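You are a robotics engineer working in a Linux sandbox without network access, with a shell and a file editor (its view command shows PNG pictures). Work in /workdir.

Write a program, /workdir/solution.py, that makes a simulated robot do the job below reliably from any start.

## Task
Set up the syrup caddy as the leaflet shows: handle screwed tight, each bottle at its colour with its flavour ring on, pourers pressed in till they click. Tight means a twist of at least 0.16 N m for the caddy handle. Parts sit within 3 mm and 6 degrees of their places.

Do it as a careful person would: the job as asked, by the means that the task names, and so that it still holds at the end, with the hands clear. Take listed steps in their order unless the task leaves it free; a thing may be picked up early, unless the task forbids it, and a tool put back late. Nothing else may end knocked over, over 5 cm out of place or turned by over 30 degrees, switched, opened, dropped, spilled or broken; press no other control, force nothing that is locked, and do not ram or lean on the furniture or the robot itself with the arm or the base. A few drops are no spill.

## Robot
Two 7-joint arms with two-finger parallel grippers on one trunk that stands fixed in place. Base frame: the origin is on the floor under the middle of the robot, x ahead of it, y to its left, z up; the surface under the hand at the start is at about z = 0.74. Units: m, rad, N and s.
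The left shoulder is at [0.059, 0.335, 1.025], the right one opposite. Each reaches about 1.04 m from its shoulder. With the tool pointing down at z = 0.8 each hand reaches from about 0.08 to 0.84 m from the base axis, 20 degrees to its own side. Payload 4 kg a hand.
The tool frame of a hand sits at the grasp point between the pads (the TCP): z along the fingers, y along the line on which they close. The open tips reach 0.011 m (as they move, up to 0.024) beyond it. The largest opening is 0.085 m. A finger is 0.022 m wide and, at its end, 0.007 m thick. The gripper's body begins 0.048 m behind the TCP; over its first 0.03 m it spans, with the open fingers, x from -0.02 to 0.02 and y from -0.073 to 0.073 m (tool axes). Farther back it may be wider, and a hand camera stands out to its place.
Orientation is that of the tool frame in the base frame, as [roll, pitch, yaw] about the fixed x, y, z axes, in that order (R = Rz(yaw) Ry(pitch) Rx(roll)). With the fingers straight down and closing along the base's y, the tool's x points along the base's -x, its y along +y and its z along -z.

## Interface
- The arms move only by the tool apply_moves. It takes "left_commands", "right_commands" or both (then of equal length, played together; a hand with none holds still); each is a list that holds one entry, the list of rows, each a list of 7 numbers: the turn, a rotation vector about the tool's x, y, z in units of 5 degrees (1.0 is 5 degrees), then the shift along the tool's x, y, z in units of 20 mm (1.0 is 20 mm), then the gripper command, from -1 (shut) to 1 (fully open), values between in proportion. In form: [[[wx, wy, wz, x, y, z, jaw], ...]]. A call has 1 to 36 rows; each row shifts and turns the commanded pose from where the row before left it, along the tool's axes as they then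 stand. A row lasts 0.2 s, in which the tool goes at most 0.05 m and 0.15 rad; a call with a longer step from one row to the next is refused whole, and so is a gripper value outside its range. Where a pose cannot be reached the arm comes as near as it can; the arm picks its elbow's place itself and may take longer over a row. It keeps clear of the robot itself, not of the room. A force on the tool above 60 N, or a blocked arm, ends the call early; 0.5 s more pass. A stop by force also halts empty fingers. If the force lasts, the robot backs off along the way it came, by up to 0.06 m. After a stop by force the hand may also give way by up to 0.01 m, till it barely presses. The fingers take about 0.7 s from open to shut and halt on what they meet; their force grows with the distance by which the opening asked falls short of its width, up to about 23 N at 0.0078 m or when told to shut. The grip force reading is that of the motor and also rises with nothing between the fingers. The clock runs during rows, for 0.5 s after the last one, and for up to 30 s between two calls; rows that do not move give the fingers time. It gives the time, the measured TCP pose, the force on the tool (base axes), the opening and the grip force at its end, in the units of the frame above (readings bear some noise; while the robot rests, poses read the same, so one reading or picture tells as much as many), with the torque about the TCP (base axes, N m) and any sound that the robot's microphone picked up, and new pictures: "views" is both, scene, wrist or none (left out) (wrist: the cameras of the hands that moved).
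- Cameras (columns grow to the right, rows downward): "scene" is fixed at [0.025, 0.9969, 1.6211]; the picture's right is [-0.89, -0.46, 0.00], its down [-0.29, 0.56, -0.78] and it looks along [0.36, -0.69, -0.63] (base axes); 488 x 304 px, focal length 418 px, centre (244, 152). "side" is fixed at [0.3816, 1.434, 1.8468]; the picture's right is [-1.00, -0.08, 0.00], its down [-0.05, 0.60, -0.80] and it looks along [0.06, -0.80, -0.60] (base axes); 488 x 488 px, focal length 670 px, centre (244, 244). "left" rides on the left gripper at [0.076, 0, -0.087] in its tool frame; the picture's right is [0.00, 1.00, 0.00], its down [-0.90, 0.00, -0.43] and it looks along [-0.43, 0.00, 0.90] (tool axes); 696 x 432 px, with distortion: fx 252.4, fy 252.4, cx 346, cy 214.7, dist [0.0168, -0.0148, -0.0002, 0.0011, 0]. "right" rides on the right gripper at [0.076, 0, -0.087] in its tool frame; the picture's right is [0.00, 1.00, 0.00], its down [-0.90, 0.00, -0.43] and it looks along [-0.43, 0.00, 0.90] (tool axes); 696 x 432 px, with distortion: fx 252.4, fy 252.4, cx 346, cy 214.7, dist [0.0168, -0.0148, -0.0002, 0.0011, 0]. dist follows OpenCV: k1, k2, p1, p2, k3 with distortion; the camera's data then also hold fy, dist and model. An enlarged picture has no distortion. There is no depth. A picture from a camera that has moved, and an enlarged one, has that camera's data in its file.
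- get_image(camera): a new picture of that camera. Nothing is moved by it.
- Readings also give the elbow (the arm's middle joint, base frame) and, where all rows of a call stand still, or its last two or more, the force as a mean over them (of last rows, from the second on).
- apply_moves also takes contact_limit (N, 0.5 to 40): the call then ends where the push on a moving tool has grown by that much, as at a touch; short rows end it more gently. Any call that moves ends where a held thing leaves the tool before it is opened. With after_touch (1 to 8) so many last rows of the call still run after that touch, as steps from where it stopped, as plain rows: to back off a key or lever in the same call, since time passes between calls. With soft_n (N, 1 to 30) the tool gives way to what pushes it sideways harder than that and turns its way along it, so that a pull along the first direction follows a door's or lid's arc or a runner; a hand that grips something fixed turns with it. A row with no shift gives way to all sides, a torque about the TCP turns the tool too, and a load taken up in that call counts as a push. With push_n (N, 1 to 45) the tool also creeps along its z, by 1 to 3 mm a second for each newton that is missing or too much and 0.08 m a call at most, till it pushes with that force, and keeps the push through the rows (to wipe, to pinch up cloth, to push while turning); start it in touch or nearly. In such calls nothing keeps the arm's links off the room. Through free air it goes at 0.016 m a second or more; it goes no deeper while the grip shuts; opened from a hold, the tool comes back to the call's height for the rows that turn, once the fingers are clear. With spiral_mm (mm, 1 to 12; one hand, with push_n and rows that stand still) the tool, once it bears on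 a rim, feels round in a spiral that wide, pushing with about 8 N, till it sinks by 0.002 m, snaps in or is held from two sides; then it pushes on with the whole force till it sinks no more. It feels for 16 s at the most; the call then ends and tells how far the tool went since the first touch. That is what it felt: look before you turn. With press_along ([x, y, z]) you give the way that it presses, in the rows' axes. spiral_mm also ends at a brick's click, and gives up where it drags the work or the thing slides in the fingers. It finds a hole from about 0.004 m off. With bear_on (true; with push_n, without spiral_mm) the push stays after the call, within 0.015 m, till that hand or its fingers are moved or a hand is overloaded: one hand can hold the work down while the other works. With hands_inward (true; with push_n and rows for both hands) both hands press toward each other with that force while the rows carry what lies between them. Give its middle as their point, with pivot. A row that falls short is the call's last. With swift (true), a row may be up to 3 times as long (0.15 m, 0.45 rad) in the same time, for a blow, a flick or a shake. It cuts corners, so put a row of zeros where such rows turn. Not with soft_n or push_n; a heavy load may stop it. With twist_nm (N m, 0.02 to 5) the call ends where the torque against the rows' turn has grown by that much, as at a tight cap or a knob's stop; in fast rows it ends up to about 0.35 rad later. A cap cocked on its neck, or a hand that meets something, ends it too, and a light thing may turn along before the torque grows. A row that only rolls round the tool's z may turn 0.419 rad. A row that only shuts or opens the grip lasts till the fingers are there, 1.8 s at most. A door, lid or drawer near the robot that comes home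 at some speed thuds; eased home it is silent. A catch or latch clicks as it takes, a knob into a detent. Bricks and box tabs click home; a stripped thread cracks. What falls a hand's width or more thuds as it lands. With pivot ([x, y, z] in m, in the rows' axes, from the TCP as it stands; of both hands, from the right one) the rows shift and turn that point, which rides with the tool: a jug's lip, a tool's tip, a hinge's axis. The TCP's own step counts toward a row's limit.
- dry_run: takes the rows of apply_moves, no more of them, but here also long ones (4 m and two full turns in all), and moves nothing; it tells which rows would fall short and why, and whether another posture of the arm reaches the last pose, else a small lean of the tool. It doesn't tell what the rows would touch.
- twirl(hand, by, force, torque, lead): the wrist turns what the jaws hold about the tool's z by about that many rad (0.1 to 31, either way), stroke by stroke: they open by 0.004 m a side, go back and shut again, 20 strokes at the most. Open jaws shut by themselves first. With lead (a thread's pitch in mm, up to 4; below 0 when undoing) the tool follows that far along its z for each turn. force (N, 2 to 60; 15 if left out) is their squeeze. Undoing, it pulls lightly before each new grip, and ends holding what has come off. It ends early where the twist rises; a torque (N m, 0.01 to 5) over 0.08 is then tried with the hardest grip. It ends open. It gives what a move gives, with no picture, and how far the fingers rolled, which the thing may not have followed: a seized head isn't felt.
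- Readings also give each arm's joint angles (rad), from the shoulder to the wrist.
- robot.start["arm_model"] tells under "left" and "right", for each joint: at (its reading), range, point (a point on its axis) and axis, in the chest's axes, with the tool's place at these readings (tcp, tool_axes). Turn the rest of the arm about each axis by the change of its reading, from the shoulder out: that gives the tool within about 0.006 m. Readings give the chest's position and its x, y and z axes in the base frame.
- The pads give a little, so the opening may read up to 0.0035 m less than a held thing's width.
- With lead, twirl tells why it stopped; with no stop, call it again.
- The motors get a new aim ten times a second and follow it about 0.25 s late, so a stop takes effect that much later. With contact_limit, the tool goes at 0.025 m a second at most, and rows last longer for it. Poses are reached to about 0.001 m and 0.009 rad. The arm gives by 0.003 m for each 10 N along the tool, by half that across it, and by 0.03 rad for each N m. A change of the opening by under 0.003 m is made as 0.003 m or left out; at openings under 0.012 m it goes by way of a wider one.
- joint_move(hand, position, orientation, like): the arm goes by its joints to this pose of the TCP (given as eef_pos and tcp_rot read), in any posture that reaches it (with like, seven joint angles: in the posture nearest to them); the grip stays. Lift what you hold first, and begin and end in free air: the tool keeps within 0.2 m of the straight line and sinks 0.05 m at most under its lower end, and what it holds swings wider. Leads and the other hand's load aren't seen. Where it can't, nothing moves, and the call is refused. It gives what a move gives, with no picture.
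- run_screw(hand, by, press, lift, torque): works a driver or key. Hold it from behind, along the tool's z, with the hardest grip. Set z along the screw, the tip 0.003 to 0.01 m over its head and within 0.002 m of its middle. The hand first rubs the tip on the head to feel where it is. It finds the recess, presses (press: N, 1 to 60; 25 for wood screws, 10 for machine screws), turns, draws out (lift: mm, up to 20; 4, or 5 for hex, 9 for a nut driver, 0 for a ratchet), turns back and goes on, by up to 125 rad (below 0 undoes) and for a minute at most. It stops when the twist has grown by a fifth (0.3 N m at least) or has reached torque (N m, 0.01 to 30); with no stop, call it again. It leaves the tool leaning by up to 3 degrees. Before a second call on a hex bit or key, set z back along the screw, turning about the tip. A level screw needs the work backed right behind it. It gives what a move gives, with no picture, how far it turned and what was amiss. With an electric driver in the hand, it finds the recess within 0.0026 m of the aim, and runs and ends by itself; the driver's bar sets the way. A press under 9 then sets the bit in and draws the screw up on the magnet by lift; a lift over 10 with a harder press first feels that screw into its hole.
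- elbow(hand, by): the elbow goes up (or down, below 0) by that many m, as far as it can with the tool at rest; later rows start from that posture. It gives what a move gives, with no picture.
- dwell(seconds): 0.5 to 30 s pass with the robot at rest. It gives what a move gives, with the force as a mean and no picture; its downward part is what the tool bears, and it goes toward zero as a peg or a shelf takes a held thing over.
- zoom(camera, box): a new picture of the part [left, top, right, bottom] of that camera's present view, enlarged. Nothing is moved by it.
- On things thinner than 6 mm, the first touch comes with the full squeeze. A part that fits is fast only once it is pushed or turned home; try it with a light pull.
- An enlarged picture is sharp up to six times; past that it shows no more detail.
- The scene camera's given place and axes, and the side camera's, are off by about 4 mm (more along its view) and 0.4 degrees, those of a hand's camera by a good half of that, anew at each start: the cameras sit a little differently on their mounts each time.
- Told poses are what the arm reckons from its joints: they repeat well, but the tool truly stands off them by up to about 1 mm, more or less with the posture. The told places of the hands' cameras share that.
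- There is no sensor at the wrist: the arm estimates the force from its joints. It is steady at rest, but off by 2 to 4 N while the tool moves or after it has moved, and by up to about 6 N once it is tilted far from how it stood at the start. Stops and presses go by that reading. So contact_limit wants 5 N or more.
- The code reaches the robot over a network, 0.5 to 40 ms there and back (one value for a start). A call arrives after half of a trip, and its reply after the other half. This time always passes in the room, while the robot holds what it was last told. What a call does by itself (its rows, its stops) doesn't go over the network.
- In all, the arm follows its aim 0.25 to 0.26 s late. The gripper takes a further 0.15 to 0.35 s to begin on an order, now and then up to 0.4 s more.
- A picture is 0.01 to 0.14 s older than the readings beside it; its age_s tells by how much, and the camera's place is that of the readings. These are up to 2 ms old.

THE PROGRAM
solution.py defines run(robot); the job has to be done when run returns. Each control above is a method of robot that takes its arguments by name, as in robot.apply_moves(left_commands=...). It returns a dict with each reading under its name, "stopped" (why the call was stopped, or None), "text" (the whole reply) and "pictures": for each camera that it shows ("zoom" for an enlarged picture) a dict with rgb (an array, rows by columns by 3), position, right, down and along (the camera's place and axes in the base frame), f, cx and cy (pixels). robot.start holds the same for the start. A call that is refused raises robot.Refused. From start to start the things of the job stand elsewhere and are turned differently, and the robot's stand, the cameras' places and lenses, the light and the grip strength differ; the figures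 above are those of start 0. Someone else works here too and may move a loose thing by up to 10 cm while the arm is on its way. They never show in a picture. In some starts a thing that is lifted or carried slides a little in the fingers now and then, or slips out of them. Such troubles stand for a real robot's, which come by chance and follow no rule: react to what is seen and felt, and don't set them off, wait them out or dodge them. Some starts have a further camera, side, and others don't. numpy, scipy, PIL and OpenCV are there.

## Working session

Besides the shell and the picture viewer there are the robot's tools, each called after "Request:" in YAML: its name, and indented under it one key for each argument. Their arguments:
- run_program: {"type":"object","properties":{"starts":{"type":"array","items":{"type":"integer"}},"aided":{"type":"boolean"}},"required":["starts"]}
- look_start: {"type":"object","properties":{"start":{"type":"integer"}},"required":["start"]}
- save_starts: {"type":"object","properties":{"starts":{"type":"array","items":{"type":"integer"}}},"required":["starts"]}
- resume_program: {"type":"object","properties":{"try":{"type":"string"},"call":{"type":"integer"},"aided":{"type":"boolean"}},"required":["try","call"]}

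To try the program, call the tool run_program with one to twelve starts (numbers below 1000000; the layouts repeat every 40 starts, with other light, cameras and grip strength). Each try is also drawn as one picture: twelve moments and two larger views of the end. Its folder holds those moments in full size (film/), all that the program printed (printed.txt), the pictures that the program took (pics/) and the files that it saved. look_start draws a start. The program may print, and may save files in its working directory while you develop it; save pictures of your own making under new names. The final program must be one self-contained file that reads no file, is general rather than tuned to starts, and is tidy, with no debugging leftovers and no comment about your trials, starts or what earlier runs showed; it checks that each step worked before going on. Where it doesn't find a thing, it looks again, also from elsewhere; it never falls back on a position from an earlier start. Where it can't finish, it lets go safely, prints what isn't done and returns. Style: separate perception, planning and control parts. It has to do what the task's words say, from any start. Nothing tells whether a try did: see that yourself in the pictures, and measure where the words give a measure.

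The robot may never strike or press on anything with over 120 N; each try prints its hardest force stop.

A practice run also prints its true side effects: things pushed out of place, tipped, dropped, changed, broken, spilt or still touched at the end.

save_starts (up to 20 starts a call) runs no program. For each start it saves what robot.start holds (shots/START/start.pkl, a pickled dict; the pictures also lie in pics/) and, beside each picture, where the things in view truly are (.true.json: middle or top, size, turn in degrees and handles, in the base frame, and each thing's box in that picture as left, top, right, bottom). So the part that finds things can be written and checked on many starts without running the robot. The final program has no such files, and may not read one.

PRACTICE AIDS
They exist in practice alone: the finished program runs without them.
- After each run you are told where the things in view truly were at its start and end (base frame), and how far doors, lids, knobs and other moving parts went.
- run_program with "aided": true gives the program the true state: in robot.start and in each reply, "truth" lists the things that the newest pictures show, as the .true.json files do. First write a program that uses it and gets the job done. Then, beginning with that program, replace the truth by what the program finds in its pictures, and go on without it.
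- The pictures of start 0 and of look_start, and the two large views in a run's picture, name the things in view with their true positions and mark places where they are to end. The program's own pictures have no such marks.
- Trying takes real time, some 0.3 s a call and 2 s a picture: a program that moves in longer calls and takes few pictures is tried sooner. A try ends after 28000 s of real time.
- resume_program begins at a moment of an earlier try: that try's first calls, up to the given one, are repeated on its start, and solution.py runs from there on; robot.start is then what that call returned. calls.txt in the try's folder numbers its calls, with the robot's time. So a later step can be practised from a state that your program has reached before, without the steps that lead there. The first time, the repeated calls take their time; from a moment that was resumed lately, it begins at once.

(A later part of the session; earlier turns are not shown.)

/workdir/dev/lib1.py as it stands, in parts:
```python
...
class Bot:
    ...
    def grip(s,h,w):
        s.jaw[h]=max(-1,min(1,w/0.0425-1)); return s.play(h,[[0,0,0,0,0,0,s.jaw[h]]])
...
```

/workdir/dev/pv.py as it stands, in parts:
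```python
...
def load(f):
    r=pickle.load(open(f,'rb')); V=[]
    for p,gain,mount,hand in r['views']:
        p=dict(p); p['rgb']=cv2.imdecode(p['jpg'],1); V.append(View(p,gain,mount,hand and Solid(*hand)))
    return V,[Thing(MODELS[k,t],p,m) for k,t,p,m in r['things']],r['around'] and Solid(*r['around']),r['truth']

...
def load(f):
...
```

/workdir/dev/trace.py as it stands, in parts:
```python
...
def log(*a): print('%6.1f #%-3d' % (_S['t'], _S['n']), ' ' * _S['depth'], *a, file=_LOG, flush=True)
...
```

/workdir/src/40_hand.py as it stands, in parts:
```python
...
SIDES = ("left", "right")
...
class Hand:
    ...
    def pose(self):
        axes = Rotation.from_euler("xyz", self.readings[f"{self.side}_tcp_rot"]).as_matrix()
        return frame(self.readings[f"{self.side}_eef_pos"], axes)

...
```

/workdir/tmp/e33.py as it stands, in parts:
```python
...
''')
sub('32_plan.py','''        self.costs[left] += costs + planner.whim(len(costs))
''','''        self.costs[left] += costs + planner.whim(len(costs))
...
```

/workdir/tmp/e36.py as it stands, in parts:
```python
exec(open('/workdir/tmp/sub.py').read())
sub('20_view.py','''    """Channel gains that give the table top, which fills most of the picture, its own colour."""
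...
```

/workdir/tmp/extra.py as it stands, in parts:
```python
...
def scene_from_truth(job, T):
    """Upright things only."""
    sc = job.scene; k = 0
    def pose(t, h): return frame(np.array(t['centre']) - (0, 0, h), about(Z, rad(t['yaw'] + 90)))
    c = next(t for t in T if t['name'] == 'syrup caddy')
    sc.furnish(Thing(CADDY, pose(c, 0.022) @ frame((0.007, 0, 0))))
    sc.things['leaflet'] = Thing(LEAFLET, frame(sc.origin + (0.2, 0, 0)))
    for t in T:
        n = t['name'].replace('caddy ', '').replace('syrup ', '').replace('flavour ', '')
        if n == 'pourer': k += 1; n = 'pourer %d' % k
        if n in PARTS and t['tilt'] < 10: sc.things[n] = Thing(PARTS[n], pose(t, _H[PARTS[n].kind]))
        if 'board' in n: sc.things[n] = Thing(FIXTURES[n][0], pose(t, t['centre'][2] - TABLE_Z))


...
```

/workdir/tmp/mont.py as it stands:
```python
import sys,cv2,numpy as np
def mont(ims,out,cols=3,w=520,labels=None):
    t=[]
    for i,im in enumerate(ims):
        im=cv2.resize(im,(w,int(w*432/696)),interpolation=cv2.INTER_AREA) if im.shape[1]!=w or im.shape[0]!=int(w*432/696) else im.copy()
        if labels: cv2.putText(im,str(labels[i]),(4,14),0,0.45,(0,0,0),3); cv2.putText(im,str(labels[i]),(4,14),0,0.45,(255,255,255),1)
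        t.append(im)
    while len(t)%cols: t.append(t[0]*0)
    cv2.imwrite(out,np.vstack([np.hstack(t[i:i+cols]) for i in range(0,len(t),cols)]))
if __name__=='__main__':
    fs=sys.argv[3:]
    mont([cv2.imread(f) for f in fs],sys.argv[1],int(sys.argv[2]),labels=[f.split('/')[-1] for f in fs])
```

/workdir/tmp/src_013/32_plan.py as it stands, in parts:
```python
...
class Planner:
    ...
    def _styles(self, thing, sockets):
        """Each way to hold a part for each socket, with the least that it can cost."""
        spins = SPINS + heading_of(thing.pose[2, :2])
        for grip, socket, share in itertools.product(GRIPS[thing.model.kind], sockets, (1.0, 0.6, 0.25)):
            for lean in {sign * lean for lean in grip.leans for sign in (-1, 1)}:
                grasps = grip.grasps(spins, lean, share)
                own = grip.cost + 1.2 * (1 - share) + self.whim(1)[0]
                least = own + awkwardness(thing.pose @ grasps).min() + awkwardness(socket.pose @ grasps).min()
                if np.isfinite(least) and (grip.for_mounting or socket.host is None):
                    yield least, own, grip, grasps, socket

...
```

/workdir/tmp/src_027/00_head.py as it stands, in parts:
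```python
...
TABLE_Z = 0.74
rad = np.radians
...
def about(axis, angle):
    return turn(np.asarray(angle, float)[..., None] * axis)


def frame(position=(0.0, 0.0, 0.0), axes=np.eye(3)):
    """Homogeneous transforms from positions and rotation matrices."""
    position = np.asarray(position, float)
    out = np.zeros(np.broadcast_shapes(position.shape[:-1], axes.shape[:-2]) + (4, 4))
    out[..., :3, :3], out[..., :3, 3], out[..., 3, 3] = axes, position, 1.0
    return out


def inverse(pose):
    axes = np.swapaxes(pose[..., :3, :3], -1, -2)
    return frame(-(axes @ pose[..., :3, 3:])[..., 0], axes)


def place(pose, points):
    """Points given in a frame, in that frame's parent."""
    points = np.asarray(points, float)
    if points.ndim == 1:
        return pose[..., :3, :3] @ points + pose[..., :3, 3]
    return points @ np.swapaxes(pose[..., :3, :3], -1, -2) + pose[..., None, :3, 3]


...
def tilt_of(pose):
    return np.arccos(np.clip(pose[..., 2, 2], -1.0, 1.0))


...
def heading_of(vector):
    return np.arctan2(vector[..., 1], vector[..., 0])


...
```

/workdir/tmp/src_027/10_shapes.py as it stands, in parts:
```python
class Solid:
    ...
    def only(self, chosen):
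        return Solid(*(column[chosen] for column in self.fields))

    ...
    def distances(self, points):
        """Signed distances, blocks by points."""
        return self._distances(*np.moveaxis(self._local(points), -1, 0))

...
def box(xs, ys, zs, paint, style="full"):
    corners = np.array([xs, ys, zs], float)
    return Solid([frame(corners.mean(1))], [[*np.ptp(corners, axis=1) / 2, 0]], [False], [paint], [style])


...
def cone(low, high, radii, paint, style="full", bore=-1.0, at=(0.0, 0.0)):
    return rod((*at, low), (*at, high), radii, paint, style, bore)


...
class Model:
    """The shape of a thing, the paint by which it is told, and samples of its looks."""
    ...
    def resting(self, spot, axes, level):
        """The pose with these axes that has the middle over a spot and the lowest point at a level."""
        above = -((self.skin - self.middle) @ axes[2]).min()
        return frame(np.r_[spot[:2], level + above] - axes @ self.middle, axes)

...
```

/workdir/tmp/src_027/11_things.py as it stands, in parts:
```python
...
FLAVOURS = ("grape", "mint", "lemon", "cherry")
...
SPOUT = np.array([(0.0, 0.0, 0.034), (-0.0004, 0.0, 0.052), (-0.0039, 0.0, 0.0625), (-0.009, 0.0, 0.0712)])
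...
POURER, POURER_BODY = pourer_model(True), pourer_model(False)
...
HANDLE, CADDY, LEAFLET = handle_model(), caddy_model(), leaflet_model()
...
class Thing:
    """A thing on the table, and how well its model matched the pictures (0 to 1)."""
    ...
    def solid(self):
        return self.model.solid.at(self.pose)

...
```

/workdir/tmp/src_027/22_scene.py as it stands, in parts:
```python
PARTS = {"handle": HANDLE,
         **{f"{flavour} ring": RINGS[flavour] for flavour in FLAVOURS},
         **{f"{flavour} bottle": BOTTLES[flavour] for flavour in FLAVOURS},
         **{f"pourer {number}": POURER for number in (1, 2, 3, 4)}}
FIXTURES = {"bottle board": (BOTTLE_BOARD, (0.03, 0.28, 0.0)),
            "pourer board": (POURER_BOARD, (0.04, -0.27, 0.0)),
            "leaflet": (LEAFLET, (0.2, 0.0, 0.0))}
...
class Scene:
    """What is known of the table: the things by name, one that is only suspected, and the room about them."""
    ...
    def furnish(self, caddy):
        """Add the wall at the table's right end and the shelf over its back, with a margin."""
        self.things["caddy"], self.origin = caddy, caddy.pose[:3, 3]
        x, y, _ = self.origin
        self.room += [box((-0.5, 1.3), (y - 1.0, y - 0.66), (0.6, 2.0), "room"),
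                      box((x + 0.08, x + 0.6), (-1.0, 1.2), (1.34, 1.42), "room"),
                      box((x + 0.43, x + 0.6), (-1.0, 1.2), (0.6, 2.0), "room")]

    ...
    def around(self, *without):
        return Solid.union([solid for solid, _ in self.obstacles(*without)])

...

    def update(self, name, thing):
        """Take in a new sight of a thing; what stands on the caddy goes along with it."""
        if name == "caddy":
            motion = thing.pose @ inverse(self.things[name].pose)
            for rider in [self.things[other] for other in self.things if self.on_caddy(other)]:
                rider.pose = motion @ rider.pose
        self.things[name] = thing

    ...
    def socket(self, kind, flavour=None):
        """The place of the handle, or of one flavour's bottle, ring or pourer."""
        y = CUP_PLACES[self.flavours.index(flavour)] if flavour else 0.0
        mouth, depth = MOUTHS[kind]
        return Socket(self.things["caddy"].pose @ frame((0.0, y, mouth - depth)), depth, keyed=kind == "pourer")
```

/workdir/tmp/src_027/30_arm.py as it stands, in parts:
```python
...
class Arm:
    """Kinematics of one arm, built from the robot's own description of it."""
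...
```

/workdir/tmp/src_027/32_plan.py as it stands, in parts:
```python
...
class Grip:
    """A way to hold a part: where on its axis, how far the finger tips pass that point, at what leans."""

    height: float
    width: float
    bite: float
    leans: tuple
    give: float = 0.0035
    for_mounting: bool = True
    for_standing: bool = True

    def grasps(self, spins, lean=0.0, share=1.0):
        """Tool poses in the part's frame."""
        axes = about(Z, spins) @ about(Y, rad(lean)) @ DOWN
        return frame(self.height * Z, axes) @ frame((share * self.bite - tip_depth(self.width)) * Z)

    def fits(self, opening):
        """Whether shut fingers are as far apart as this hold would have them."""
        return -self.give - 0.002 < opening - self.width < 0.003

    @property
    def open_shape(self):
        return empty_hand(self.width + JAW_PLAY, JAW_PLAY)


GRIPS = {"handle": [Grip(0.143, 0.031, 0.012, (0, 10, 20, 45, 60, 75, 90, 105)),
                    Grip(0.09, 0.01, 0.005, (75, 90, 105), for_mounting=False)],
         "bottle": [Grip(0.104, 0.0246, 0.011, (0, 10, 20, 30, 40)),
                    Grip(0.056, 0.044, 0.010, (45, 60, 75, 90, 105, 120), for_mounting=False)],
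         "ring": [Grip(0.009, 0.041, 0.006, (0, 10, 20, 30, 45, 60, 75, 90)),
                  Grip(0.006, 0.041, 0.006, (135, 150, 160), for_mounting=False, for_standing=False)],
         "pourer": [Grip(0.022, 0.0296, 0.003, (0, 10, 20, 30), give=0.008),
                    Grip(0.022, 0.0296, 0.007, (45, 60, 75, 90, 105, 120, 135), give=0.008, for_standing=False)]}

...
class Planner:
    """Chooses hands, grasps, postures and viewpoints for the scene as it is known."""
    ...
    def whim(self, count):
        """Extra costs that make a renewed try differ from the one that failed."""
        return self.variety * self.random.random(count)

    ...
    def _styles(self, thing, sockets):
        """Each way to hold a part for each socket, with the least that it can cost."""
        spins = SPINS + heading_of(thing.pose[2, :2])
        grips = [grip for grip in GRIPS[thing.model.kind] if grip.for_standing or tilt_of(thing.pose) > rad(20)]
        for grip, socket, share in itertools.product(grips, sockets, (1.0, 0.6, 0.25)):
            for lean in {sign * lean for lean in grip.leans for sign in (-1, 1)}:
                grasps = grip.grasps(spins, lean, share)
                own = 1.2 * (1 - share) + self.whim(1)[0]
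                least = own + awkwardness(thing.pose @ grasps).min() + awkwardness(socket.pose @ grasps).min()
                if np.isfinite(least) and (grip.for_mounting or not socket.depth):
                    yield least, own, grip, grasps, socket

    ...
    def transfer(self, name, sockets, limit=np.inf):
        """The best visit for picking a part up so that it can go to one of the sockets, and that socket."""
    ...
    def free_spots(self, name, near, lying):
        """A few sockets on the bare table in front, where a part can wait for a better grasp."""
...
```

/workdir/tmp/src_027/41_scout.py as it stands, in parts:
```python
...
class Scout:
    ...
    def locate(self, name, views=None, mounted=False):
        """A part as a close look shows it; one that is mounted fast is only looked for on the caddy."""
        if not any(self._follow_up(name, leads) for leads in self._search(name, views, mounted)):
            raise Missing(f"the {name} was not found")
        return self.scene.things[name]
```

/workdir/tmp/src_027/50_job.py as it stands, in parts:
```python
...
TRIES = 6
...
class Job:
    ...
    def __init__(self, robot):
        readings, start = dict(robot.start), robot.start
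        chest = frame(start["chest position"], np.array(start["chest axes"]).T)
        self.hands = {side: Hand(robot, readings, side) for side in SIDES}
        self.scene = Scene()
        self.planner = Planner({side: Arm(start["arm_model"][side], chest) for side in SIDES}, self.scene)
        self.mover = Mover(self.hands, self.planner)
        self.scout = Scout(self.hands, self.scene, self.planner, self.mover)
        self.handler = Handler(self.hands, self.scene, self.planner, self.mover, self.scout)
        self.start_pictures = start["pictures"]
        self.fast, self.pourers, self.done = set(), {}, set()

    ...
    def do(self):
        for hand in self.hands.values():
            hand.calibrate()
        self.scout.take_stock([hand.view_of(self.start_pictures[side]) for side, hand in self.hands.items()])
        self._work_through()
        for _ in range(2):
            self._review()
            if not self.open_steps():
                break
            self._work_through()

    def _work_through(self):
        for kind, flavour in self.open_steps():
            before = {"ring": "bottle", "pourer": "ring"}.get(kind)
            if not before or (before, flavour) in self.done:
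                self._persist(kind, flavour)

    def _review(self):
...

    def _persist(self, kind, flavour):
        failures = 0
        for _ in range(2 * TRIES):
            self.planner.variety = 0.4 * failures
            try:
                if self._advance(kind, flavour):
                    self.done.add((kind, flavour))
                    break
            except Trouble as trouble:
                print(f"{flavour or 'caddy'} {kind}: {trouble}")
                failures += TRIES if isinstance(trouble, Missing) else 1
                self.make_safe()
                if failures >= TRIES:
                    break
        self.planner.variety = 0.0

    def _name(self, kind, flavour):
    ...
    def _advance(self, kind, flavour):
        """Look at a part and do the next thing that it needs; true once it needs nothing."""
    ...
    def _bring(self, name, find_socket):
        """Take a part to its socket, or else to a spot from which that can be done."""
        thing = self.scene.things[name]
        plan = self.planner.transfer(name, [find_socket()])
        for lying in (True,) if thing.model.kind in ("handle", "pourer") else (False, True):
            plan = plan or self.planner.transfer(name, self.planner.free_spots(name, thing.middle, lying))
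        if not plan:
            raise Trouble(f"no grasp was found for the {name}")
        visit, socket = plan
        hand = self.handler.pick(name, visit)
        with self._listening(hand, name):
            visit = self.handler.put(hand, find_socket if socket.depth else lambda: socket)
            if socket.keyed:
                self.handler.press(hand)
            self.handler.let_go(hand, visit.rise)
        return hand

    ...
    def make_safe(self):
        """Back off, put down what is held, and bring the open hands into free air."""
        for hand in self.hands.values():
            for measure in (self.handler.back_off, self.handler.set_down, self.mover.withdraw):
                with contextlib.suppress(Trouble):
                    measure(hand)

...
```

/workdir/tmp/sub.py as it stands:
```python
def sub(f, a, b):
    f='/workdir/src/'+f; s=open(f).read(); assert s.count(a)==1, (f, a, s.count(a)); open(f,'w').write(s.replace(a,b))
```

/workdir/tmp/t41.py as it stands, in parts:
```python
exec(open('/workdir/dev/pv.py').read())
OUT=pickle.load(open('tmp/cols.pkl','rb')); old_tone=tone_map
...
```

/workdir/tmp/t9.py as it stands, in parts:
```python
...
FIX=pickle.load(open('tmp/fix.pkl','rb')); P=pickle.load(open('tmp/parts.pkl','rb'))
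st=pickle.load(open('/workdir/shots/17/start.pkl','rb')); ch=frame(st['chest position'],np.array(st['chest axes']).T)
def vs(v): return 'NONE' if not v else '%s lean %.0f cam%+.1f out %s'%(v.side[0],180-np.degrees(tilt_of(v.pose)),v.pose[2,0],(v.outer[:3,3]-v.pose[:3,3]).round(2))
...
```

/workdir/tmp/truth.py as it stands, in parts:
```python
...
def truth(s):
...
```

```bash
cd /workdir; cat > dev/lay.py <<'EOF'
exec(open('/workdir/dev/pv.py').read())
FIX=pickle.load(open('/workdir/tmp/fix.pkl','rb')); P=pickle.load(open('/workdir/tmp/parts.pkl','rb'))
st=pickle.load(open('/workdir/shots/17/start.pkl','rb')); ch=frame(st['chest position'],np.array(st['chest axes']).T)
def vs(v): return 'NONE' if not v else '%s h%.3f lean %.0f cam%+.1f out %s'%(v.side[0],v.grip.height,180-np.degrees(tilt_of(v.pose)),v.pose[2,0],(v.outer[:3,3]-v.pose[:3,3]).round(2))
def layout(s):
    sc=Scene(); sc.furnish(Thing(CADDY,FIX[s][0]))
    for (n,(m,_)),p in zip(FIXTURES.items(),FIX[s][1:]): sc.things[n]=Thing(m,p)
    k=0
    for n,p in P[s]:
        if n=='pourer': k+=1; n='pourer %d'%k
        else: n=n.replace('caddy ','').replace('syrup ','').replace('flavour ','')
        sc.things[n]=Thing(PARTS[n],p)
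    return sc,Planner({h:Arm(st['arm_model'][h],ch) for h in SIDES},sc)
EOF
cat > tmp/t42.py <<'EOF'
exec(open('/workdir/dev/lay.py').read())
for s in range(40):
    sc,pl=layout(s); o=[]
    for n,t in sc.things.items():
        if n in PARTS:
            d=sc.things['caddy'].solid.distances(place(t.pose,t.model.hull)).min()
            if d<0.05: o.append('%s %.0fmm t%.0f at %s'%(n,d*1e3,np.degrees(tilt_of(t.pose)),place(inverse(sc.things['caddy'].pose),t.middle)[:2].round(2)))
    print(s,len(sc.things),'; '.join(o))
EOF
export OMP_NUM_THREADS=1 OPENBLAS_NUM_THREADS=1; python3 tmp/t42.py
```

```text
Traceback (most recent call last):
  File "/workdir/tmp/t42.py", line 3, in <module>
    sc,pl=layout(s); o=[]
          ~~~~~~^^^
  File "<string>", line 6, in layout
KeyError: 0
```

```bash
cd /workdir; cat > tmp/t43.py <<'EOF'
exec(open('/workdir/dev/pv.py').read())
import re
H={'handle':0.08,'bottle':0.058,'ring':0.0075,'pourer':0.036}
L={}
for f in sorted(glob.glob('runs/*/log.txt')):
    s=int(re.search(r'start(\d+)',f).group(1))%40; txt=open(f).read()
    m=re.search(r"= take_stock \[.*?\]\n((?:    .*\n)+)",txt)
    if not m: continue
    d={}
    for l in m.group(1).split('\n'):
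        g=re.match(r'    (.*?) (\w+)/\w+ m[\d.]+ \[(.*?)\] t(-?\d+) h(-?\d+)',l)
        if g:
            n,k,c,t,h=g.groups(); c=np.array(c.split(),float); t,h=rad(float(t)),rad(float(h))
            R=about(Z,h)@about(Y,t)
            off=np.array([0,0,H[k]]) if k in H else np.array([-0.007,0,0.022])*(k=='caddy')
            d[n]=frame(c-R@off,R)
    if len(d)==17: L[s]=d
print(sorted(L), [s for s in range(40) if s not in L]); pickle.dump(L,open('tmp/layouts.pkl','wb'))
EOF
export OMP_NUM_THREADS=1 OPENBLAS_NUM_THREADS=1; python3 tmp/t43.py
cat > dev/lay.py <<'EOF'
exec(open('/workdir/dev/pv.py').read())
LAY=pickle.load(open('/workdir/tmp/layouts.pkl','rb'))
st=pickle.load(open('/workdir/shots/17/start.pkl','rb')); ch=frame(st['chest position'],np.array(st['chest axes']).T)
def vs(v): return 'NONE' if not v else '%s h%.3f lean %.0f cam%+.1f out %s'%(v.side[0],v.grip.height,180-np.degrees(tilt_of(v.pose)),v.pose[2,0],(v.outer[:3,3]-v.pose[:3,3]).round(2))
def layout(s):
    d=LAY[s]; sc=Scene(); sc.furnish(Thing(CADDY,d['caddy'].copy()))
    for n,p in d.items():
        if n!='caddy': sc.things[n]=Thing(PARTS[n] if n in PARTS else FIXTURES[n][0],p.copy())
    return sc,Planner({h:Arm(st['arm_model'][h],ch) for h in SIDES},sc)
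EOF
sed -i 's/for s in range(40)/for s in sorted(LAY)/' tmp/t42.py; python3 tmp/t42.py
```

```text
[0, 1, 2, 3, 4, 5, 6, 7, 8, 9, 10, 11, 12, 13, 14, 15, 16, 18, 19, 20, 21, 22, 24, 25, 26, 27, 28, 29, 30, 31, 32, 33, 34, 35, 36, 37] [17, 23, 38, 39]
0 17 lemon ring 29mm t7 at [ 0.01 -0.18]; cherry bottle 45mm t0 at [-0.05  0.19]
1 17 lemon ring 32mm t1 at [ 0.03 -0.18]
2 17 lemon ring 40mm t4 at [ 0.02 -0.19]; grape bottle 35mm t90 at [0.09 0.12]
3 17 lemon ring 27mm t6 at [-0.   -0.17]
4 17 lemon ring 29mm t3 at [-0.01 -0.18]; cherry bottle 48mm t0 at [-0.1   0.18]
5 17 lemon ring 36mm t0 at [ 0.02 -0.18]
6 17 
7 17 
8 17 grape bottle 49mm t0 at [0.09 0.17]; cherry bottle 45mm t0 at [-0.11  0.15]
9 17 lemon ring 46mm t3 at [ 0.04 -0.19]
10 17 lemon ring 44mm t6 at [ 0.05 -0.19]; cherry bottle 42mm t0 at [-0.08  0.18]
11 17 lemon ring 30mm t2 at [-0.01 -0.18]; grape bottle 43mm t90 at [0.1  0.09]
12 17 lemon ring 49mm t9 at [-0.01 -0.2 ]
13 17 lemon ring 37mm t1 at [-0.   -0.18]; cherry bottle 24mm t0 at [-0.03  0.17]
14 17 lemon ring 48mm t1 at [ 0.01 -0.19]; cherry bottle 25mm t0 at [0.02 0.17]
15 17 lemon ring 40mm t4 at [ 0.02 -0.19]
16 17 
18 17 grape bottle 22mm t0 at [0.08 0.1 ]
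19 17 cherry bottle 40mm t0 at [-0.    0.19]
20 17 
21 17 lemon ring 23mm t1 at [ 0.03 -0.17]
22 17 lemon ring 42mm t3 at [ 0.01 -0.19]; pourer 3 47mm t1 at [ 0.07 -0.18]
24 17 
25 17 lemon ring 43mm t1 at [ 0.04 -0.19]
26 17 lemon ring 40mm t2 at [ 0.02 -0.19]; cherry bottle 41mm t0 at [-0.09  0.18]; pourer 4 22mm t0 at [ 0.07 -0.14]
27 17 lemon ring 22mm t1 at [ 0.01 -0.17]
28 17 lemon ring 23mm t6 at [ 0.03 -0.17]; grape bottle 45mm t1 at [0.08 0.17]
29 17 lemon ring 37mm t10 at [ 0.02 -0.18]; grape bottle 31mm t90 at [0.09 0.1 ]; cherry bottle 37mm t90 at [-0.12  0.18]
30 17 lemon ring 40mm t1 at [ 0.02 -0.19]; grape bottle 41mm t0 at [0.1  0.09]; pourer 3 1mm t115 at [ 0.05 -0.12]
31 17 lemon ring 36mm t4 at [-0.01 -0.18]; cherry bottle 49mm t0 at [-0.07  0.19]
32 17 cherry bottle 32mm t0 at [-0.06  0.18]; pourer 1 40mm t88 at [ 0.09 -0.12]
33 17 lemon ring 38mm t2 at [ 0.01 -0.18]; grape bottle 31mm t0 at [0.09 0.11]; cherry bottle 38mm t0 at [0.03 0.19]
34 17 lemon ring 31mm t0 at [ 0.   -0.18]; grape bottle 34mm t91 at [0.09 0.1 ]; cherry bottle 40mm t0 at [-0.1   0.17]
35 17 grape bottle 31mm t0 at [0.09 0.09]
36 17 
37 17 lemon ring 49mm t5 at [ 0.03 -0.2 ]
```

```bash
cd /workdir; diff -r src tmp/src_027 | head -60; cat tmp/sub.py; cat > tmp/t44.py <<'EOF'
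exec(open('/workdir/dev/lay.py').read())
def filled(sc):
    return Thing(Model('caddy',[box((-0.024,0.024),(-0.12,0.12),(0.02,0.14),'room'),cone(0.02,0.2,0.015,'room')],'label',0.05),sc.things['caddy'].pose)
for s in map(int,sys.argv[1:]):
    sc,pl=layout(s)
    for n,t in list(sc.things.items()):
        if n in PARTS:
            d=sc.things['caddy'].solid.distances(place(t.pose,t.model.hull)).min()
            if d<0.05:
                o=[]
                for sus in (None,filled(sc)):
                    sc.suspect=sus; t0=time.time(); plan=None
                    for lying in (True,) if t.model.kind in('handle','pourer') else (False,True):
                        plan=plan or pl.transfer(n,pl.free_spots(n,t.middle,lying))
                    o.append(vs(plan and plan[0])+' %.1fs'%(time.time()-t0))
                print(s,n,'%.0fmm t%.0f'%(d*1e3,np.degrees(tilt_of(t.pose))),' | '.join(o),flush=True)
EOF
export OMP_NUM_THREADS=1 OPENBLAS_NUM_THREADS=1; timeout 500 python3 tmp/t44.py 30 2 11 13 18 26 29 32 33 34 35 21
```

```text
diff -r src/20_view.py tmp/src_027/20_view.py
12,15c12
<     """Channel gains that give the table top, which fills most of the picture, its own colour.
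< 
<     The hue is read where the red channel is not clipped.
<     """
---
>     """Channel gains that give the table top, which fills most of the picture, its own colour."""
20,23c17
<     lit = warm[warm[:, 1] > 0.7 * np.percentile(warm[:, 1], 80)]
<     unclipped = lit[lit[:, 0] < 0.98]
<     hue = np.median(unclipped if len(unclipped) > 300 else lit, axis=0)
<     return TABLE_COLOUR / hue * hue[1] / np.median(lit[:, 1])
---
>     return TABLE_COLOUR / np.median(warm[warm[:, 1] > 0.75 * np.percentile(warm[:, 1], 80)], axis=0)
41,42c35
<         in_glare = ramp(top, 0.55, 0.4) * ramp(np.ptp([r, g, b], axis=0), 0.5, 0.35)
<         return np.maximum(ramp(top, 0.38, 0.26) * ramp(np.ptp(colour, axis=-1), 0.10, 0.05), 0.4 * in_glare)
---
>         return ramp(top, 0.38, 0.26) * ramp(np.ptp(colour, axis=-1), 0.10, 0.05)
diff -r src/40_hand.py tmp/src_027/40_hand.py
137d136
<         """A view of the table; the first few, which cover all of it, set the colour balance."""
139,140c138
<         if len(self.gains) < 5:
<             self.gains.append(white_balance(picture["rgb"]))
---
>         self.gains.append(white_balance(picture["rgb"]))
def sub(f, a, b):
    f='/workdir/src/'+f; s=open(f).read(); assert s.count(a)==1, (f, a, s.count(a)); open(f,'w').write(s.replace(a,b))
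30 lemon ring 40mm t1 r h0.009 lean 1 cam+0.0 out [0.   0.   0.04] 0.2s | r h0.009 lean 1 cam+0.0 out [0.02 0.   0.07] 0.3s
30 grape bottle 41mm t0 l h0.104 lean 0 cam+0.0 out [0.   0.   0.05] 0.1s | l h0.104 lean 0 cam+0.0 out [0.   0.   0.05] 0.1s
30 pourer 3 1mm t115 NONE 0.7s | NONE 0.9s
2 lemon ring 40mm t4 r h0.009 lean 4 cam+0.1 out [0.   0.   0.04] 0.2s | r h0.009 lean 4 cam-0.0 out [-0.01 -0.01  0.07] 0.3s
2 grape bottle 35mm t90 r h0.104 lean 50 cam+0.8 out [0.   0.   0.05] 0.9s | r h0.104 lean 50 cam+0.8 out [0.01 0.   0.07] 1.0s
11 lemon ring 30mm t2 r h0.009 lean 2 cam+0.0 out [0.   0.   0.04] 0.1s | r h0.009 lean 11 cam-0.2 out [ 0.   -0.02  0.07] 1.1s
11 grape bottle 43mm t90 r h0.056 lean 45 cam+0.7 out [0.   0.   0.05] 0.3s | r h0.056 lean 45 cam+0.7 out [0.01 0.   0.06] 0.4s
13 lemon ring 37mm t1 r h0.009 lean 1 cam+0.0 out [0.   0.   0.04] 0.2s | r h0.009 lean 1 cam+0.0 out [ 0.02 -0.02  0.05] 0.5s
13 cherry bottle 24mm t0 l h0.104 lean 0 cam+0.0 out [0.   0.   0.05] 0.1s | l h0.104 lean 0 cam+0.0 out [0.   0.   0.05] 0.1s
18 grape bottle 22mm t0 l h0.104 lean 0 cam+0.0 out [0.   0.   0.05] 0.1s | l h0.104 lean 0 cam+0.0 out [0.   0.   0.05] 0.1s
26 lemon ring 40mm t2 r h0.009 lean 2 cam+0.0 out [0.   0.   0.04] 0.1s | r h0.009 lean 2 cam-0.0 out [ 0.   -0.02  0.07] 0.3s
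26 cherry bottle 41mm t0 l h0.104 lean 0 cam+0.0 out [0.   0.   0.05] 0.1s | l h0.104 lean 0 cam+0.0 out [0.   0.   0.05] 0.1s
26 pourer 4 22mm t0 l h0.022 lean 30 cam-0.5 out [0.   0.   0.08] 0.5s | r h0.022 lean 30 cam-0.5 out [0.   0.   0.08] 0.9s
29 lemon ring 37mm t10 r h0.009 lean 10 cam-0.2 out [0.   0.   0.04] 1.0s | r h0.009 lean 5 cam+0.0 out [ 0.01 -0.01  0.06] 1.1s
29 grape bottle 31mm t90 l h0.056 lean 15 cam-0.3 out [0.   0.   0.05] 1.8s | r h0.104 lean 53 cam+0.7 out [0.01 0.   0.07] 2.2s
29 cherry bottle 37mm t90 r h0.056 lean 30 cam-0.5 out [0.   0.   0.05] 0.7s | r h0.056 lean 30 cam-0.5 out [0.   0.   0.05] 0.7s
32 cherry bottle 32mm t0 l h0.104 lean 0 cam+0.0 out [0.   0.   0.05] 0.1s | l h0.104 lean 0 cam+0.0 out [0.   0.   0.05] 0.1s
32 pourer 1 40mm t88 r h0.022 lean 2 cam+0.0 out [0.   0.   0.04] 0.1s | r h0.022 lean 17 cam+0.3 out [ 0.   -0.02  0.06] 0.3s
33 lemon ring 38mm t2 r h0.009 lean 2 cam-0.0 out [0.   0.   0.04] 0.2s | r h0.009 lean 2 cam-0.0 out [ 0.02 -0.02  0.05] 0.8s
33 grape bottle 31mm t0 l h0.104 lean 0 cam+0.0 out [0.   0.   0.05] 0.1s | l h0.104 lean 0 cam+0.0 out [0.   0.   0.05] 0.1s
33 cherry bottle 38mm t0 l h0.104 lean 0 cam+0.0 out [0.   0.   0.05] 0.1s | l h0.104 lean 0 cam+0.0 out [0.   0.   0.05] 0.1s
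34 lemon ring 31mm t0 r h0.009 lean 0 cam+0.0 out [0.   0.   0.04] 0.2s | l h0.009 lean 10 cam-0.2 out [0.   0.   0.04] 1.1s
34 grape bottle 34mm t91 r h0.104 lean 51 cam+0.8 out [0.   0.   0.05] 0.7s | r h0.104 lean 51 cam+0.8 out [0.01 0.   0.07] 1.0s
34 cherry bottle 40mm t0 l h0.104 lean 0 cam+0.0 out [0.   0.   0.05] 0.1s | l h0.104 lean 0 cam+0.0 out [0.   0.   0.05] 0.1s
35 grape bottle 31mm t0 l h0.104 lean 0 cam+0.0 out [0.   0.   0.05] 0.1s | l h0.104 lean 0 cam+0.0 out [0.   0.   0.05] 0.1s
21 lemon ring 23mm t1 r h0.009 lean 1 cam+0.0 out [0.   0.   0.04] 0.2s | r h0.009 lean 11 cam+0.2 out [ 0.   -0.01  0.06] 1.1s
```

```bash
cd /workdir; cat > tmp/t45.py <<'EOF'
exec(open('/workdir/dev/lay.py').read())
def fill(sc,n=4):
    for f in FLAVOURS:
        for k in ('bottle','ring'): sc.things[f+' '+k]=Thing(PARTS[f+' '+k],sc.socket(k,f).pose)
    sc.things['handle']=Thing(HANDLE,sc.socket('handle').pose)
    for p,f in zip(('pourer 1','pourer 2','pourer 4'),('mint','lemon','grape')): sc.things[p]=Thing(POURER,sc.socket('pourer',f).pose)
base=list(GRIPS['pourer'])
opts={'stem':Grip(0.004,0.0154,0.005,(45,60,75,90,105,120,135),give=0.005,for_mounting=False,for_standing=False),
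      'spout':Grip(0.046,0.0075,0.004,(45,60,75,90,105,120,135),for_mounting=False,for_standing=False)}
for full in (0,1):
  for k,g in opts.items():
    sc,pl=layout(30); n='pourer 3'; t=sc.things[n]
    if full: fill(sc)
    GRIPS['pourer']=[g]; t0=time.time()
    plan=pl.transfer(n,pl.free_spots(n,t.middle,True))
    print(full,k,vs(plan and plan[0]),plan and (plan[0].pose[:3,3],np.degrees(np.arcsin(plan[0].pose[2,1]))),'%.1fs'%(time.time()-t0))
print(place(t.pose,[[0,0,0],[0,0,0.022],[0,0,0.046],SPOUT[3]]))
EOF
export OMP_NUM_THREADS=1 OPENBLAS_NUM_THREADS=1; timeout 500 python3 tmp/t45.py; grep "_close_look pourer 3" runs/027_start30/log.txt | cut -c1-150 | head -5; ls runs/027_start30/fits | tail -5
```

```text
0 stem r h0.004 lean 10 cam+0.1 out [0.   0.   0.04] (array([ 0.6416, -0.0856,  0.7854]), np.float64(-9.054778951838202)) 1.6s
0 spout NONE None 0.6s
1 stem NONE None 1.0s
1 spout NONE None 0.9s
[[ 0.638  -0.0868  0.764 ]
 [ 0.6394 -0.067   0.7547]
 [ 0.6409 -0.0453  0.7446]
 [ 0.6428 -0.0187  0.7421]]
1000.9 #428   = _close_look pourer 3 pourer/bla m0.40 [ 0.6408 -0.0546  0.7496] t114 h85 ERR[-0.2 -1.6 -0.4] t114 y80 (1.2s)
1015.6 #437   = _close_look pourer 3 pourer/bla m0.85 [ 0.6408 -0.0549  0.7485] t115 h86 ERR[-0.2 -1.9 -1.5] t114 y80 (1.1s)
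1027.8 #442   = _close_look pourer 3 pourer/bla m0.41 [ 0.6408 -0.0546  0.7495] t114 h85 ERR[-0.2 -1.6 -0.5] t114 y80 (1.1s)
1041.2 #451   = _close_look pourer 3 pourer/bla m0.83 [ 0.6412 -0.0547  0.7488] t115 h85 ERR[ 0.2 -1.7 -1.2] t114 y80 (1.1s)
1052.3 #456   = _close_look pourer 3 pourer/bla m0.83 [ 0.6403 -0.0544  0.7505] t115 h85 ERR[-0.7 -1.4  0.5] t114 y80 (1.1s)
629_refound.pkl
635_followed.pkl
639_refound.pkl
644_followed.pkl
648_refound.pkl
```

```bash
cd /workdir; cat > tmp/t46.py <<'EOF'
exec(open('/workdir/dev/lay.py').read())
def fill(sc,n=4):
    for f in FLAVOURS:
        for k in ('bottle','ring'): sc.things[f+' '+k]=Thing(PARTS[f+' '+k],sc.socket(k,f).pose)
    sc.things['handle']=Thing(HANDLE,sc.socket('handle').pose)
    for p,f in zip(('pourer 1','pourer 2','pourer 4'),('mint','lemon','grape')): sc.things[p]=Thing(POURER,sc.socket('pourer',f).pose)
base=list(GRIPS['pourer']); L=(45,60,75,90,105,120,135,150,165)
opts={'base':base,'stem':[Grip(0.004,0.0154,0.005,L[2:],give=0.005,for_mounting=False,for_standing=False)],
      'spout':[Grip(0.046,0.0075,0.004,(30,45,60,75,90,105,120),for_mounting=False,for_standing=False)]}
sc,pl=layout(30); n='pourer 3'; fill(sc); rng=np.random.default_rng(1); poses=[sc.things[n].pose]; cad=sc.things['caddy']
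while len(poses)<25:
    ax=about(Z,rng.uniform(0,6.28))@about(Y,rad(rng.choice([68,114])))@about(Z,rng.uniform(0,6.28))
    p=POURER.resting(place(cad.pose,np.array([rng.uniform(-0.11,0.1),rng.uniform(-0.15,0.15),0])),ax,TABLE_Z)
    if 0.001<sc.around(n).only(sc.around(n).paints!='room').distances(place(p,POURER.hull)).min()<0.012 and cad.solid.distances(place(p,POURER.hull)).min()<0.012: poses.append(p)
for p in poses:
    t=sc.things[n]=Thing(POURER,p); o=[]
    for k,g in opts.items():
        GRIPS['pourer']=g; plan=pl.transfer(n,pl.free_spots(n,t.middle,True)); o.append('%s:%s'%(k,'%.0f'%(180-np.degrees(tilt_of(plan[0].pose))) if plan else '--'))
    print(place(inverse(cad.pose),t.middle)[:2].round(3),'t%.0f h%.0f'%(np.degrees(tilt_of(p)),np.degrees(heading_of(p[:3,2]))),*o,flush=True)
EOF
export OMP_NUM_THREADS=1 OPENBLAS_NUM_THREADS=1; timeout 550 python3 tmp/t46.py
```

```text
[ 0.052 -0.117] t115 h86 base:-- stem:-- spout:--
[ 0.089 -0.056] t114 h-176 base:11 stem:13 spout:11
[-0.097  0.042] t114 h14 base:13 stem:6 spout:11
[-0.079  0.096] t114 h-177 base:9 stem:24 spout:9
[-0.07   0.091] t114 h-114 base:21 stem:31 spout:26
[-0.078 -0.005] t114 h-70 base:19 stem:11 spout:--
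[-0.095 -0.073] t68 h-2 base:22 stem:22 spout:22
[0.053 0.087] t68 h-152 base:12 stem:12 spout:--
[0.067 0.132] t68 h-17 base:8 stem:-- spout:7
[-0.029 -0.144] t114 h155 base:-- stem:30 spout:--
[ 0.064 -0.131] t68 h-42 base:12 stem:-- spout:8
[-0.073  0.038] t68 h-70 base:20 stem:12 spout:37
[-0.073 -0.004] t68 h-32 base:24 stem:22 spout:24
[0.061 0.127] t114 h-60 base:27 stem:27 spout:--
[-0.067 -0.044] t114 h-132 base:21 stem:26 spout:24
[-0.05   0.139] t114 h58 base:31 stem:38 spout:24
[-0.075  0.075] t114 h152 base:13 stem:26 spout:9
[-0.101  0.098] t114 h-12 base:6 stem:6 spout:6
[-0.083  0.007] t68 h-60 base:12 stem:22 spout:12
[ 0.059 -0.08 ] t114 h40 base:27 stem:21 spout:26
[0.063 0.083] t114 h-24 base:21 stem:30 spout:9
[0.089 0.091] t68 h155 base:7 stem:7 spout:12
[ 0.058 -0.05 ] t68 h-106 base:-- stem:-- spout:--
[ 0.084 -0.129] t68 h144 base:7 stem:7 spout:22
[-0.101 -0.118] t114 h12 base:9 stem:6 spout:30
```

```bash
cd /workdir; python3 - <<'EOF'
exec(open('/workdir/tmp/sub.py').read())
sub('32_plan.py','''    """A way to hold a part: where on its axis, how far the finger tips pass that point, at what leans."""
''','''    """A way to hold a part: where on its axis, how far the finger tips pass that point, at what leans."""
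''')
sub('32_plan.py','''    give: float = 0.0035
''','''    give: float = 0.0035
    cost: float = 0.0
''')
sub('32_plan.py','''give=0.008, for_standing=False)]}''','''give=0.008, for_standing=False),
                    Grip(0.004, 0.0154, 0.005, (75, 90, 105, 120, 135, 150), give=0.008, cost=2.0,
                         for_mounting=False, for_standing=False)]}''')
sub('32_plan.py','own = 1.2 * (1 - share) + self.whim(1)[0]','own = grip.cost + 1.2 * (1 - share) + self.whim(1)[0]')
sub('22_scene.py','''    def update(self, name, thing):''','''    def against_caddy(self, name):
        part = self.things[name]
        return self.things["caddy"].solid.distances(place(part.pose, part.model.hull)).min() < 0.012

    def update(self, name, thing):''')
sub('50_job.py','''        self._work_through()
        for _ in range(2):''','''        for name in [name for name in PARTS if name in self.scene.things and self.scene.against_caddy(name)]:
            self._persist(self._move_off, name)
        self._work_through()
        for _ in range(2):''')
sub('50_job.py','''            if not before or (before, flavour) in self.done:
                self._persist(kind, flavour)
''','''            if (not before or (before, flavour) in self.done) and self._persist(self._advance, kind, flavour):
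                self.done.add((kind, flavour))
''')
sub('50_job.py','''    def _persist(self, kind, flavour):
        failures = 0
        for _ in range(2 * TRIES):
            self.planner.variety = 0.4 * failures
            try:
                if self._advance(kind, flavour):
                    self.done.add((kind, flavour))
                    break
            except Trouble as trouble:
                print(f"{flavour or 'caddy'} {kind}: {trouble}")
                failures += TRIES if isinstance(trouble, Missing) else 1
                self.make_safe()
                if failures >= TRIES:
                    break
        self.planner.variety = 0.0
''','''    def _persist(self, attempt, *arguments):
        """Repeat an attempt till it finds nothing more to do, or has failed too often; true in the first case."""
        failures, finished = 0, False
        for _ in range(2 * TRIES):
            try:
                finished = attempt(*arguments)
            except Trouble as trouble:
                print(f"Setback: {trouble}")
                failures += TRIES if isinstance(trouble, Missing) else 1
                self.planner.variety = 0.4 * failures
                self.make_safe()
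            if finished or failures >= TRIES:
                break
        self.planner.variety = 0.0
        return finished

    def _move_off(self, name):
        """Move a part away from the caddy while no bottle bars the way to it; true once it lies clear."""
        self.scout.locate(name)
        if self.scene.against_caddy(name):
            self._bring(name, None)
            return False
        return True
''')
sub('50_job.py','''        """Take a part to its socket, or else to a spot from which that can be done."""
        thing = self.scene.things[name]
        plan = self.planner.transfer(name, [find_socket()])
''','''        """Take a part to its socket, if it has one and can go there, or else to a free spot for a better grasp."""
        thing = self.scene.things[name]
        plan = find_socket and self.planner.transfer(name, [find_socket()])
''')
EOF
awk 'length>120' src/*.py; grep -n "cherry" runs/027_start29/log.txt | head -30 | cut -c1-170; n=$(grep -n "=== bottle cherry" runs/027_start29/log.txt | head -1 | cut -d: -f1); sed -n "$n,+32p" runs/027_start29/log.txt | cut -c1-210
```

```text
12:  51.2 #22    = _leads cherry ring 0.95 [ 0.479 -0.225  0.755] t28 ; 0.63 [0.432 0.279 0.76 ] t85 ; 0.47 [0.5   0.001 0.755] t87 ; 0.37 [0.406 0.284 0.76 ] t95 (2.1s)
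16:  51.2 #22    = _leads cherry bottle 0.80 [0.42  0.277 0.762] t90 ; 0.51 [0.445 0.277 0.762] t87 ; 0.42 [ 0.77  -0.083  0.798] t86 ; 0.24 [ 0.479 -0.227  0.788] t0 ; 0
18:  51.2 #22   = take_stock ['grape', 'mint', 'lemon', 'cherry']
27:    cherry ring ring/che m0.95 [ 0.4789 -0.225   0.7545] t28 h-175 ERR[ 0.9  2.  -1.5] t28 y120
31:    cherry bottle bottle/che m0.80 [0.4092 0.2762 0.7619] t90 h-176 ERR[ 0.2  1.2 -0.1] t90 y184
165: 532.5 #191  > _advance =================== bottle cherry
166: 550.8 #196   = _close_look cherry bottle bottle/che m0.81 [0.4078 0.2764 0.7627] t90 h-177 ERR[-1.2  1.4  0.7] t90 y184 
168: 550.8 #196   > pick cherry bottle
214: 670.4 #246    !! TROUBLE in put the cherry bottle would not go in
228: 702.5 #255  > _advance =================== bottle cherry
229: 713.7 #259   = _close_look cherry bottle bottle/che m0.81 [ 0.3496 -0.1405  0.7985] t0 h12 ERR[0.6 0.5 0.5] t0 y-59 
231: 713.7 #259   > pick cherry bottle
318: 884.9 #367  > _advance =================== ring cherry
320: 901.6 #372   = _close_look cherry ring ring/che m0.98 [ 0.4784 -0.2268  0.7556] t28 h-177 ERR[ 0.4  0.2 -0.4] t28 y120 
322: 901.6 #372   > pick cherry ring
324: 915.4 #375    !! TROUBLE in pick the cherry ring is no longer where it was
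329: 919.0 #377  > _advance =================== ring cherry
331: 932.8 #382   = _close_look cherry ring ring/che m0.00 [ 0.4748 -0.2055  0.7595] t91 h176 ERR[ 62.8 -25.5  12.5] t0 y103 
333: 949.2 #386   = _leads cherry ring 0.98 [ 0.413 -0.179  0.746] t2 
335: 955.9 #391   = _close_look cherry ring ring/che m0.96 [ 0.4122 -0.1796  0.747 ] t0 h0 ERR[0.2 0.4 0. ] t0 y103 
337: 955.9 #391   > pick cherry ring
443:1247.5 #533  > _advance =================== pourer cherry
463:1312.3 #558  > _advance =================== pourer cherry
488:1361.7 #587  > _advance =================== pourer cherry
 532.5 #191  > _advance =================== bottle cherry
 550.8 #196   = _close_look cherry bottle bottle/che m0.81 [0.4078 0.2764 0.7627] t90 h-177 ERR[-1.2  1.4  0.7] t90 y184 
 550.8 #196   = transfer right h0.104 at [0.346 0.268 0.775] lean 53 cam+0.7 out [0.    0.    0.048] -> caddy [0.536 0.006 0.761] 
 550.8 #196   > pick cherry bottle
 563.5 #198    = route 2 legs 
 571.0 #201    = followed bottle/che m0.77 [0.4061 0.2743 0.7627] t90 h-176 ERR[-2.9 -0.7  0.7] t90 y184 d[-1.7 -2.1 -0.1] 
 575.1 #204    . apply r {'contact_limit': 7} [0.3445 0.2653 0.7747] F [0.9, -0.4, 1.0] Tz -0.04 w 0.0368 0.2 
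 575.9 #205    . apply r {'contact_limit': 7} [0.3437 0.2664 0.7761] F [1.2, -0.7, -0.3] Tz -0.07 w 0.0368 0.0 
 578.8 #208    = fit_held bottle/che m0.59 [0.397  0.2816 0.7854] t64 h-167 ERR[-5.  -0.4 -0.6] t62 y197 d[-51.1   1.8  22. ] 27.8deg 
 578.8 #208   > put 
 578.8 #208    = placing right h0.104 at [0.526 0.008 0.886] lean 11 cam-0.2 out [-0.008 -0.008  0.063] 
 580.1 #209    = route 3 legs 
 591.6 #213    = fit_held bottle/che m0.49 [ 0.5495 -0.0079  0.9009] t26 h167 ERR[-2.5  0.1 15.9] t34 y13 d[-51.3  -0.8 -15.6] 26.3deg 
 591.6 #214    = followed caddy/lab m0.90 [0.531  0.1016 0.7629] t0 h-0 ERR[1.  1.6 0.9] t0 y0 d[ 1.1 -0.1 -0. ] 
 591.6 #214    = placing right h0.104 at [0.53  0.007 0.875] lean 15 cam+0.3 out [-0.008 -0.008  0.063] 
 594.5 #216    = fit_held bottle/che m0.48 [ 0.536  -0.0039  0.8863] t8 h10 ERR[12.  -1.9 20.3] t7 y17 d[-12.7   0.1  -8.3] 7.8deg 
 594.5 #217    = followed caddy/lab m0.91 [0.5304 0.1014 0.7629] t0 h-0 ERR[0.4 1.4 0.9] t0 y0 d[-0.6 -0.2  0. ] 
 596.9 #218    . apply r {'contact_limit': 9} [0.5297 0.0054 0.9141] F [-2.4, -0.5, 4.5] Tz -0.05 w 0.025 28.1 
 597.6 #219    . apply r {'contact_limit': 9} [0.5304 0.0064 0.9145] F [-3.0, -3.2, 8.7] Tz 0.04 w 0.025 27.5 
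 598.6 #220    . apply r {'contact_limit': 9} [0.5305 0.0059 0.9143] F [-0.3, -2.5, 13.3] Tz 0.19 w 0.025 28.0 
 599.3 #221    . apply r {'contact_limit': 9} [0.5297 0.007  0.914 ] F [-1.4, -3.5, 17.7] Tz 0.21 w 0.025 27.7 
 599.3 #222    = fit_held bottle/che m0.48 [0.5372 0.0057 0.86  ] t0 h10 ERR[14.2 -2.3 18. ] t1 y18 d[-0.5  0.1 -0.2] 0.2deg 
 599.3 #223    = followed caddy/lab m0.85 [0.5302 0.1006 0.7631] t0 h-0 ERR[0.2 0.6 1.1] t0 y0 d[-0.2 -0.8  0.2] 
 601.1 #224    . apply r {'contact_limit': 7} [0.529  0.0061 0.9038] F [-0.2, -3.2, 18.1] Tz 0.12 w 0.025 27.8 
 601.8 #225    . apply r {'contact_limit': 7} [0.529  0.0061 0.9018] F [-0.3, -1.9, 17.4] Tz 0.19 w 0.025 27.7 
 602.6 #226    . apply r {'contact_limit': 7} [0.529  0.0061 0.9016] F [-0.2, -0.4, 16.3] Tz 0.21 w 0.025 28.7 
 603.3 #227    . apply r {'contact_limit': 7} [0.529  0.0061 0.9016] F [0.1, -0.2, 14.8] Tz 0.19 w 0.025 27.7 
 604.9 #228    . apply r {'contact_limit': 7} [0.5286 0.0055 0.8977] F [-0.6, -0.5, -2.5] Tz 0.01 w 0.025 27.6 stopped in row 5 (right hand): touch
 606.3 #229    . apply r {'contact_limit': 7} [0.5275 0.005  0.8979] F [-1.4, 0.6, -2.5] Tz 0.02 w 0.025 27.5 stopped in row 4 (right hand): touch
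 606.3 #229    = _lower 24.9 mm 
 623.4 #230    . apply r {'push_n': 9, 'spiral_mm': 4} [0.5279 0.0056 0.8965] F [-2.0, -1.1, 5.5] Tz 0.19 w 0.025 28.0 the right tool went since the first touch: [0.0002, 0.0008, -0.0012]
 624.8 #231    . apply r {'contact_limit': 7} [0.5285 0.0056 0.8968] F [-1.1, 0.9, -1.5] Tz 0.09 w 0.025 27.2 stopped in row 4 (right hand): touch
 624.8 #231    = _lower 23.8 mm 
```

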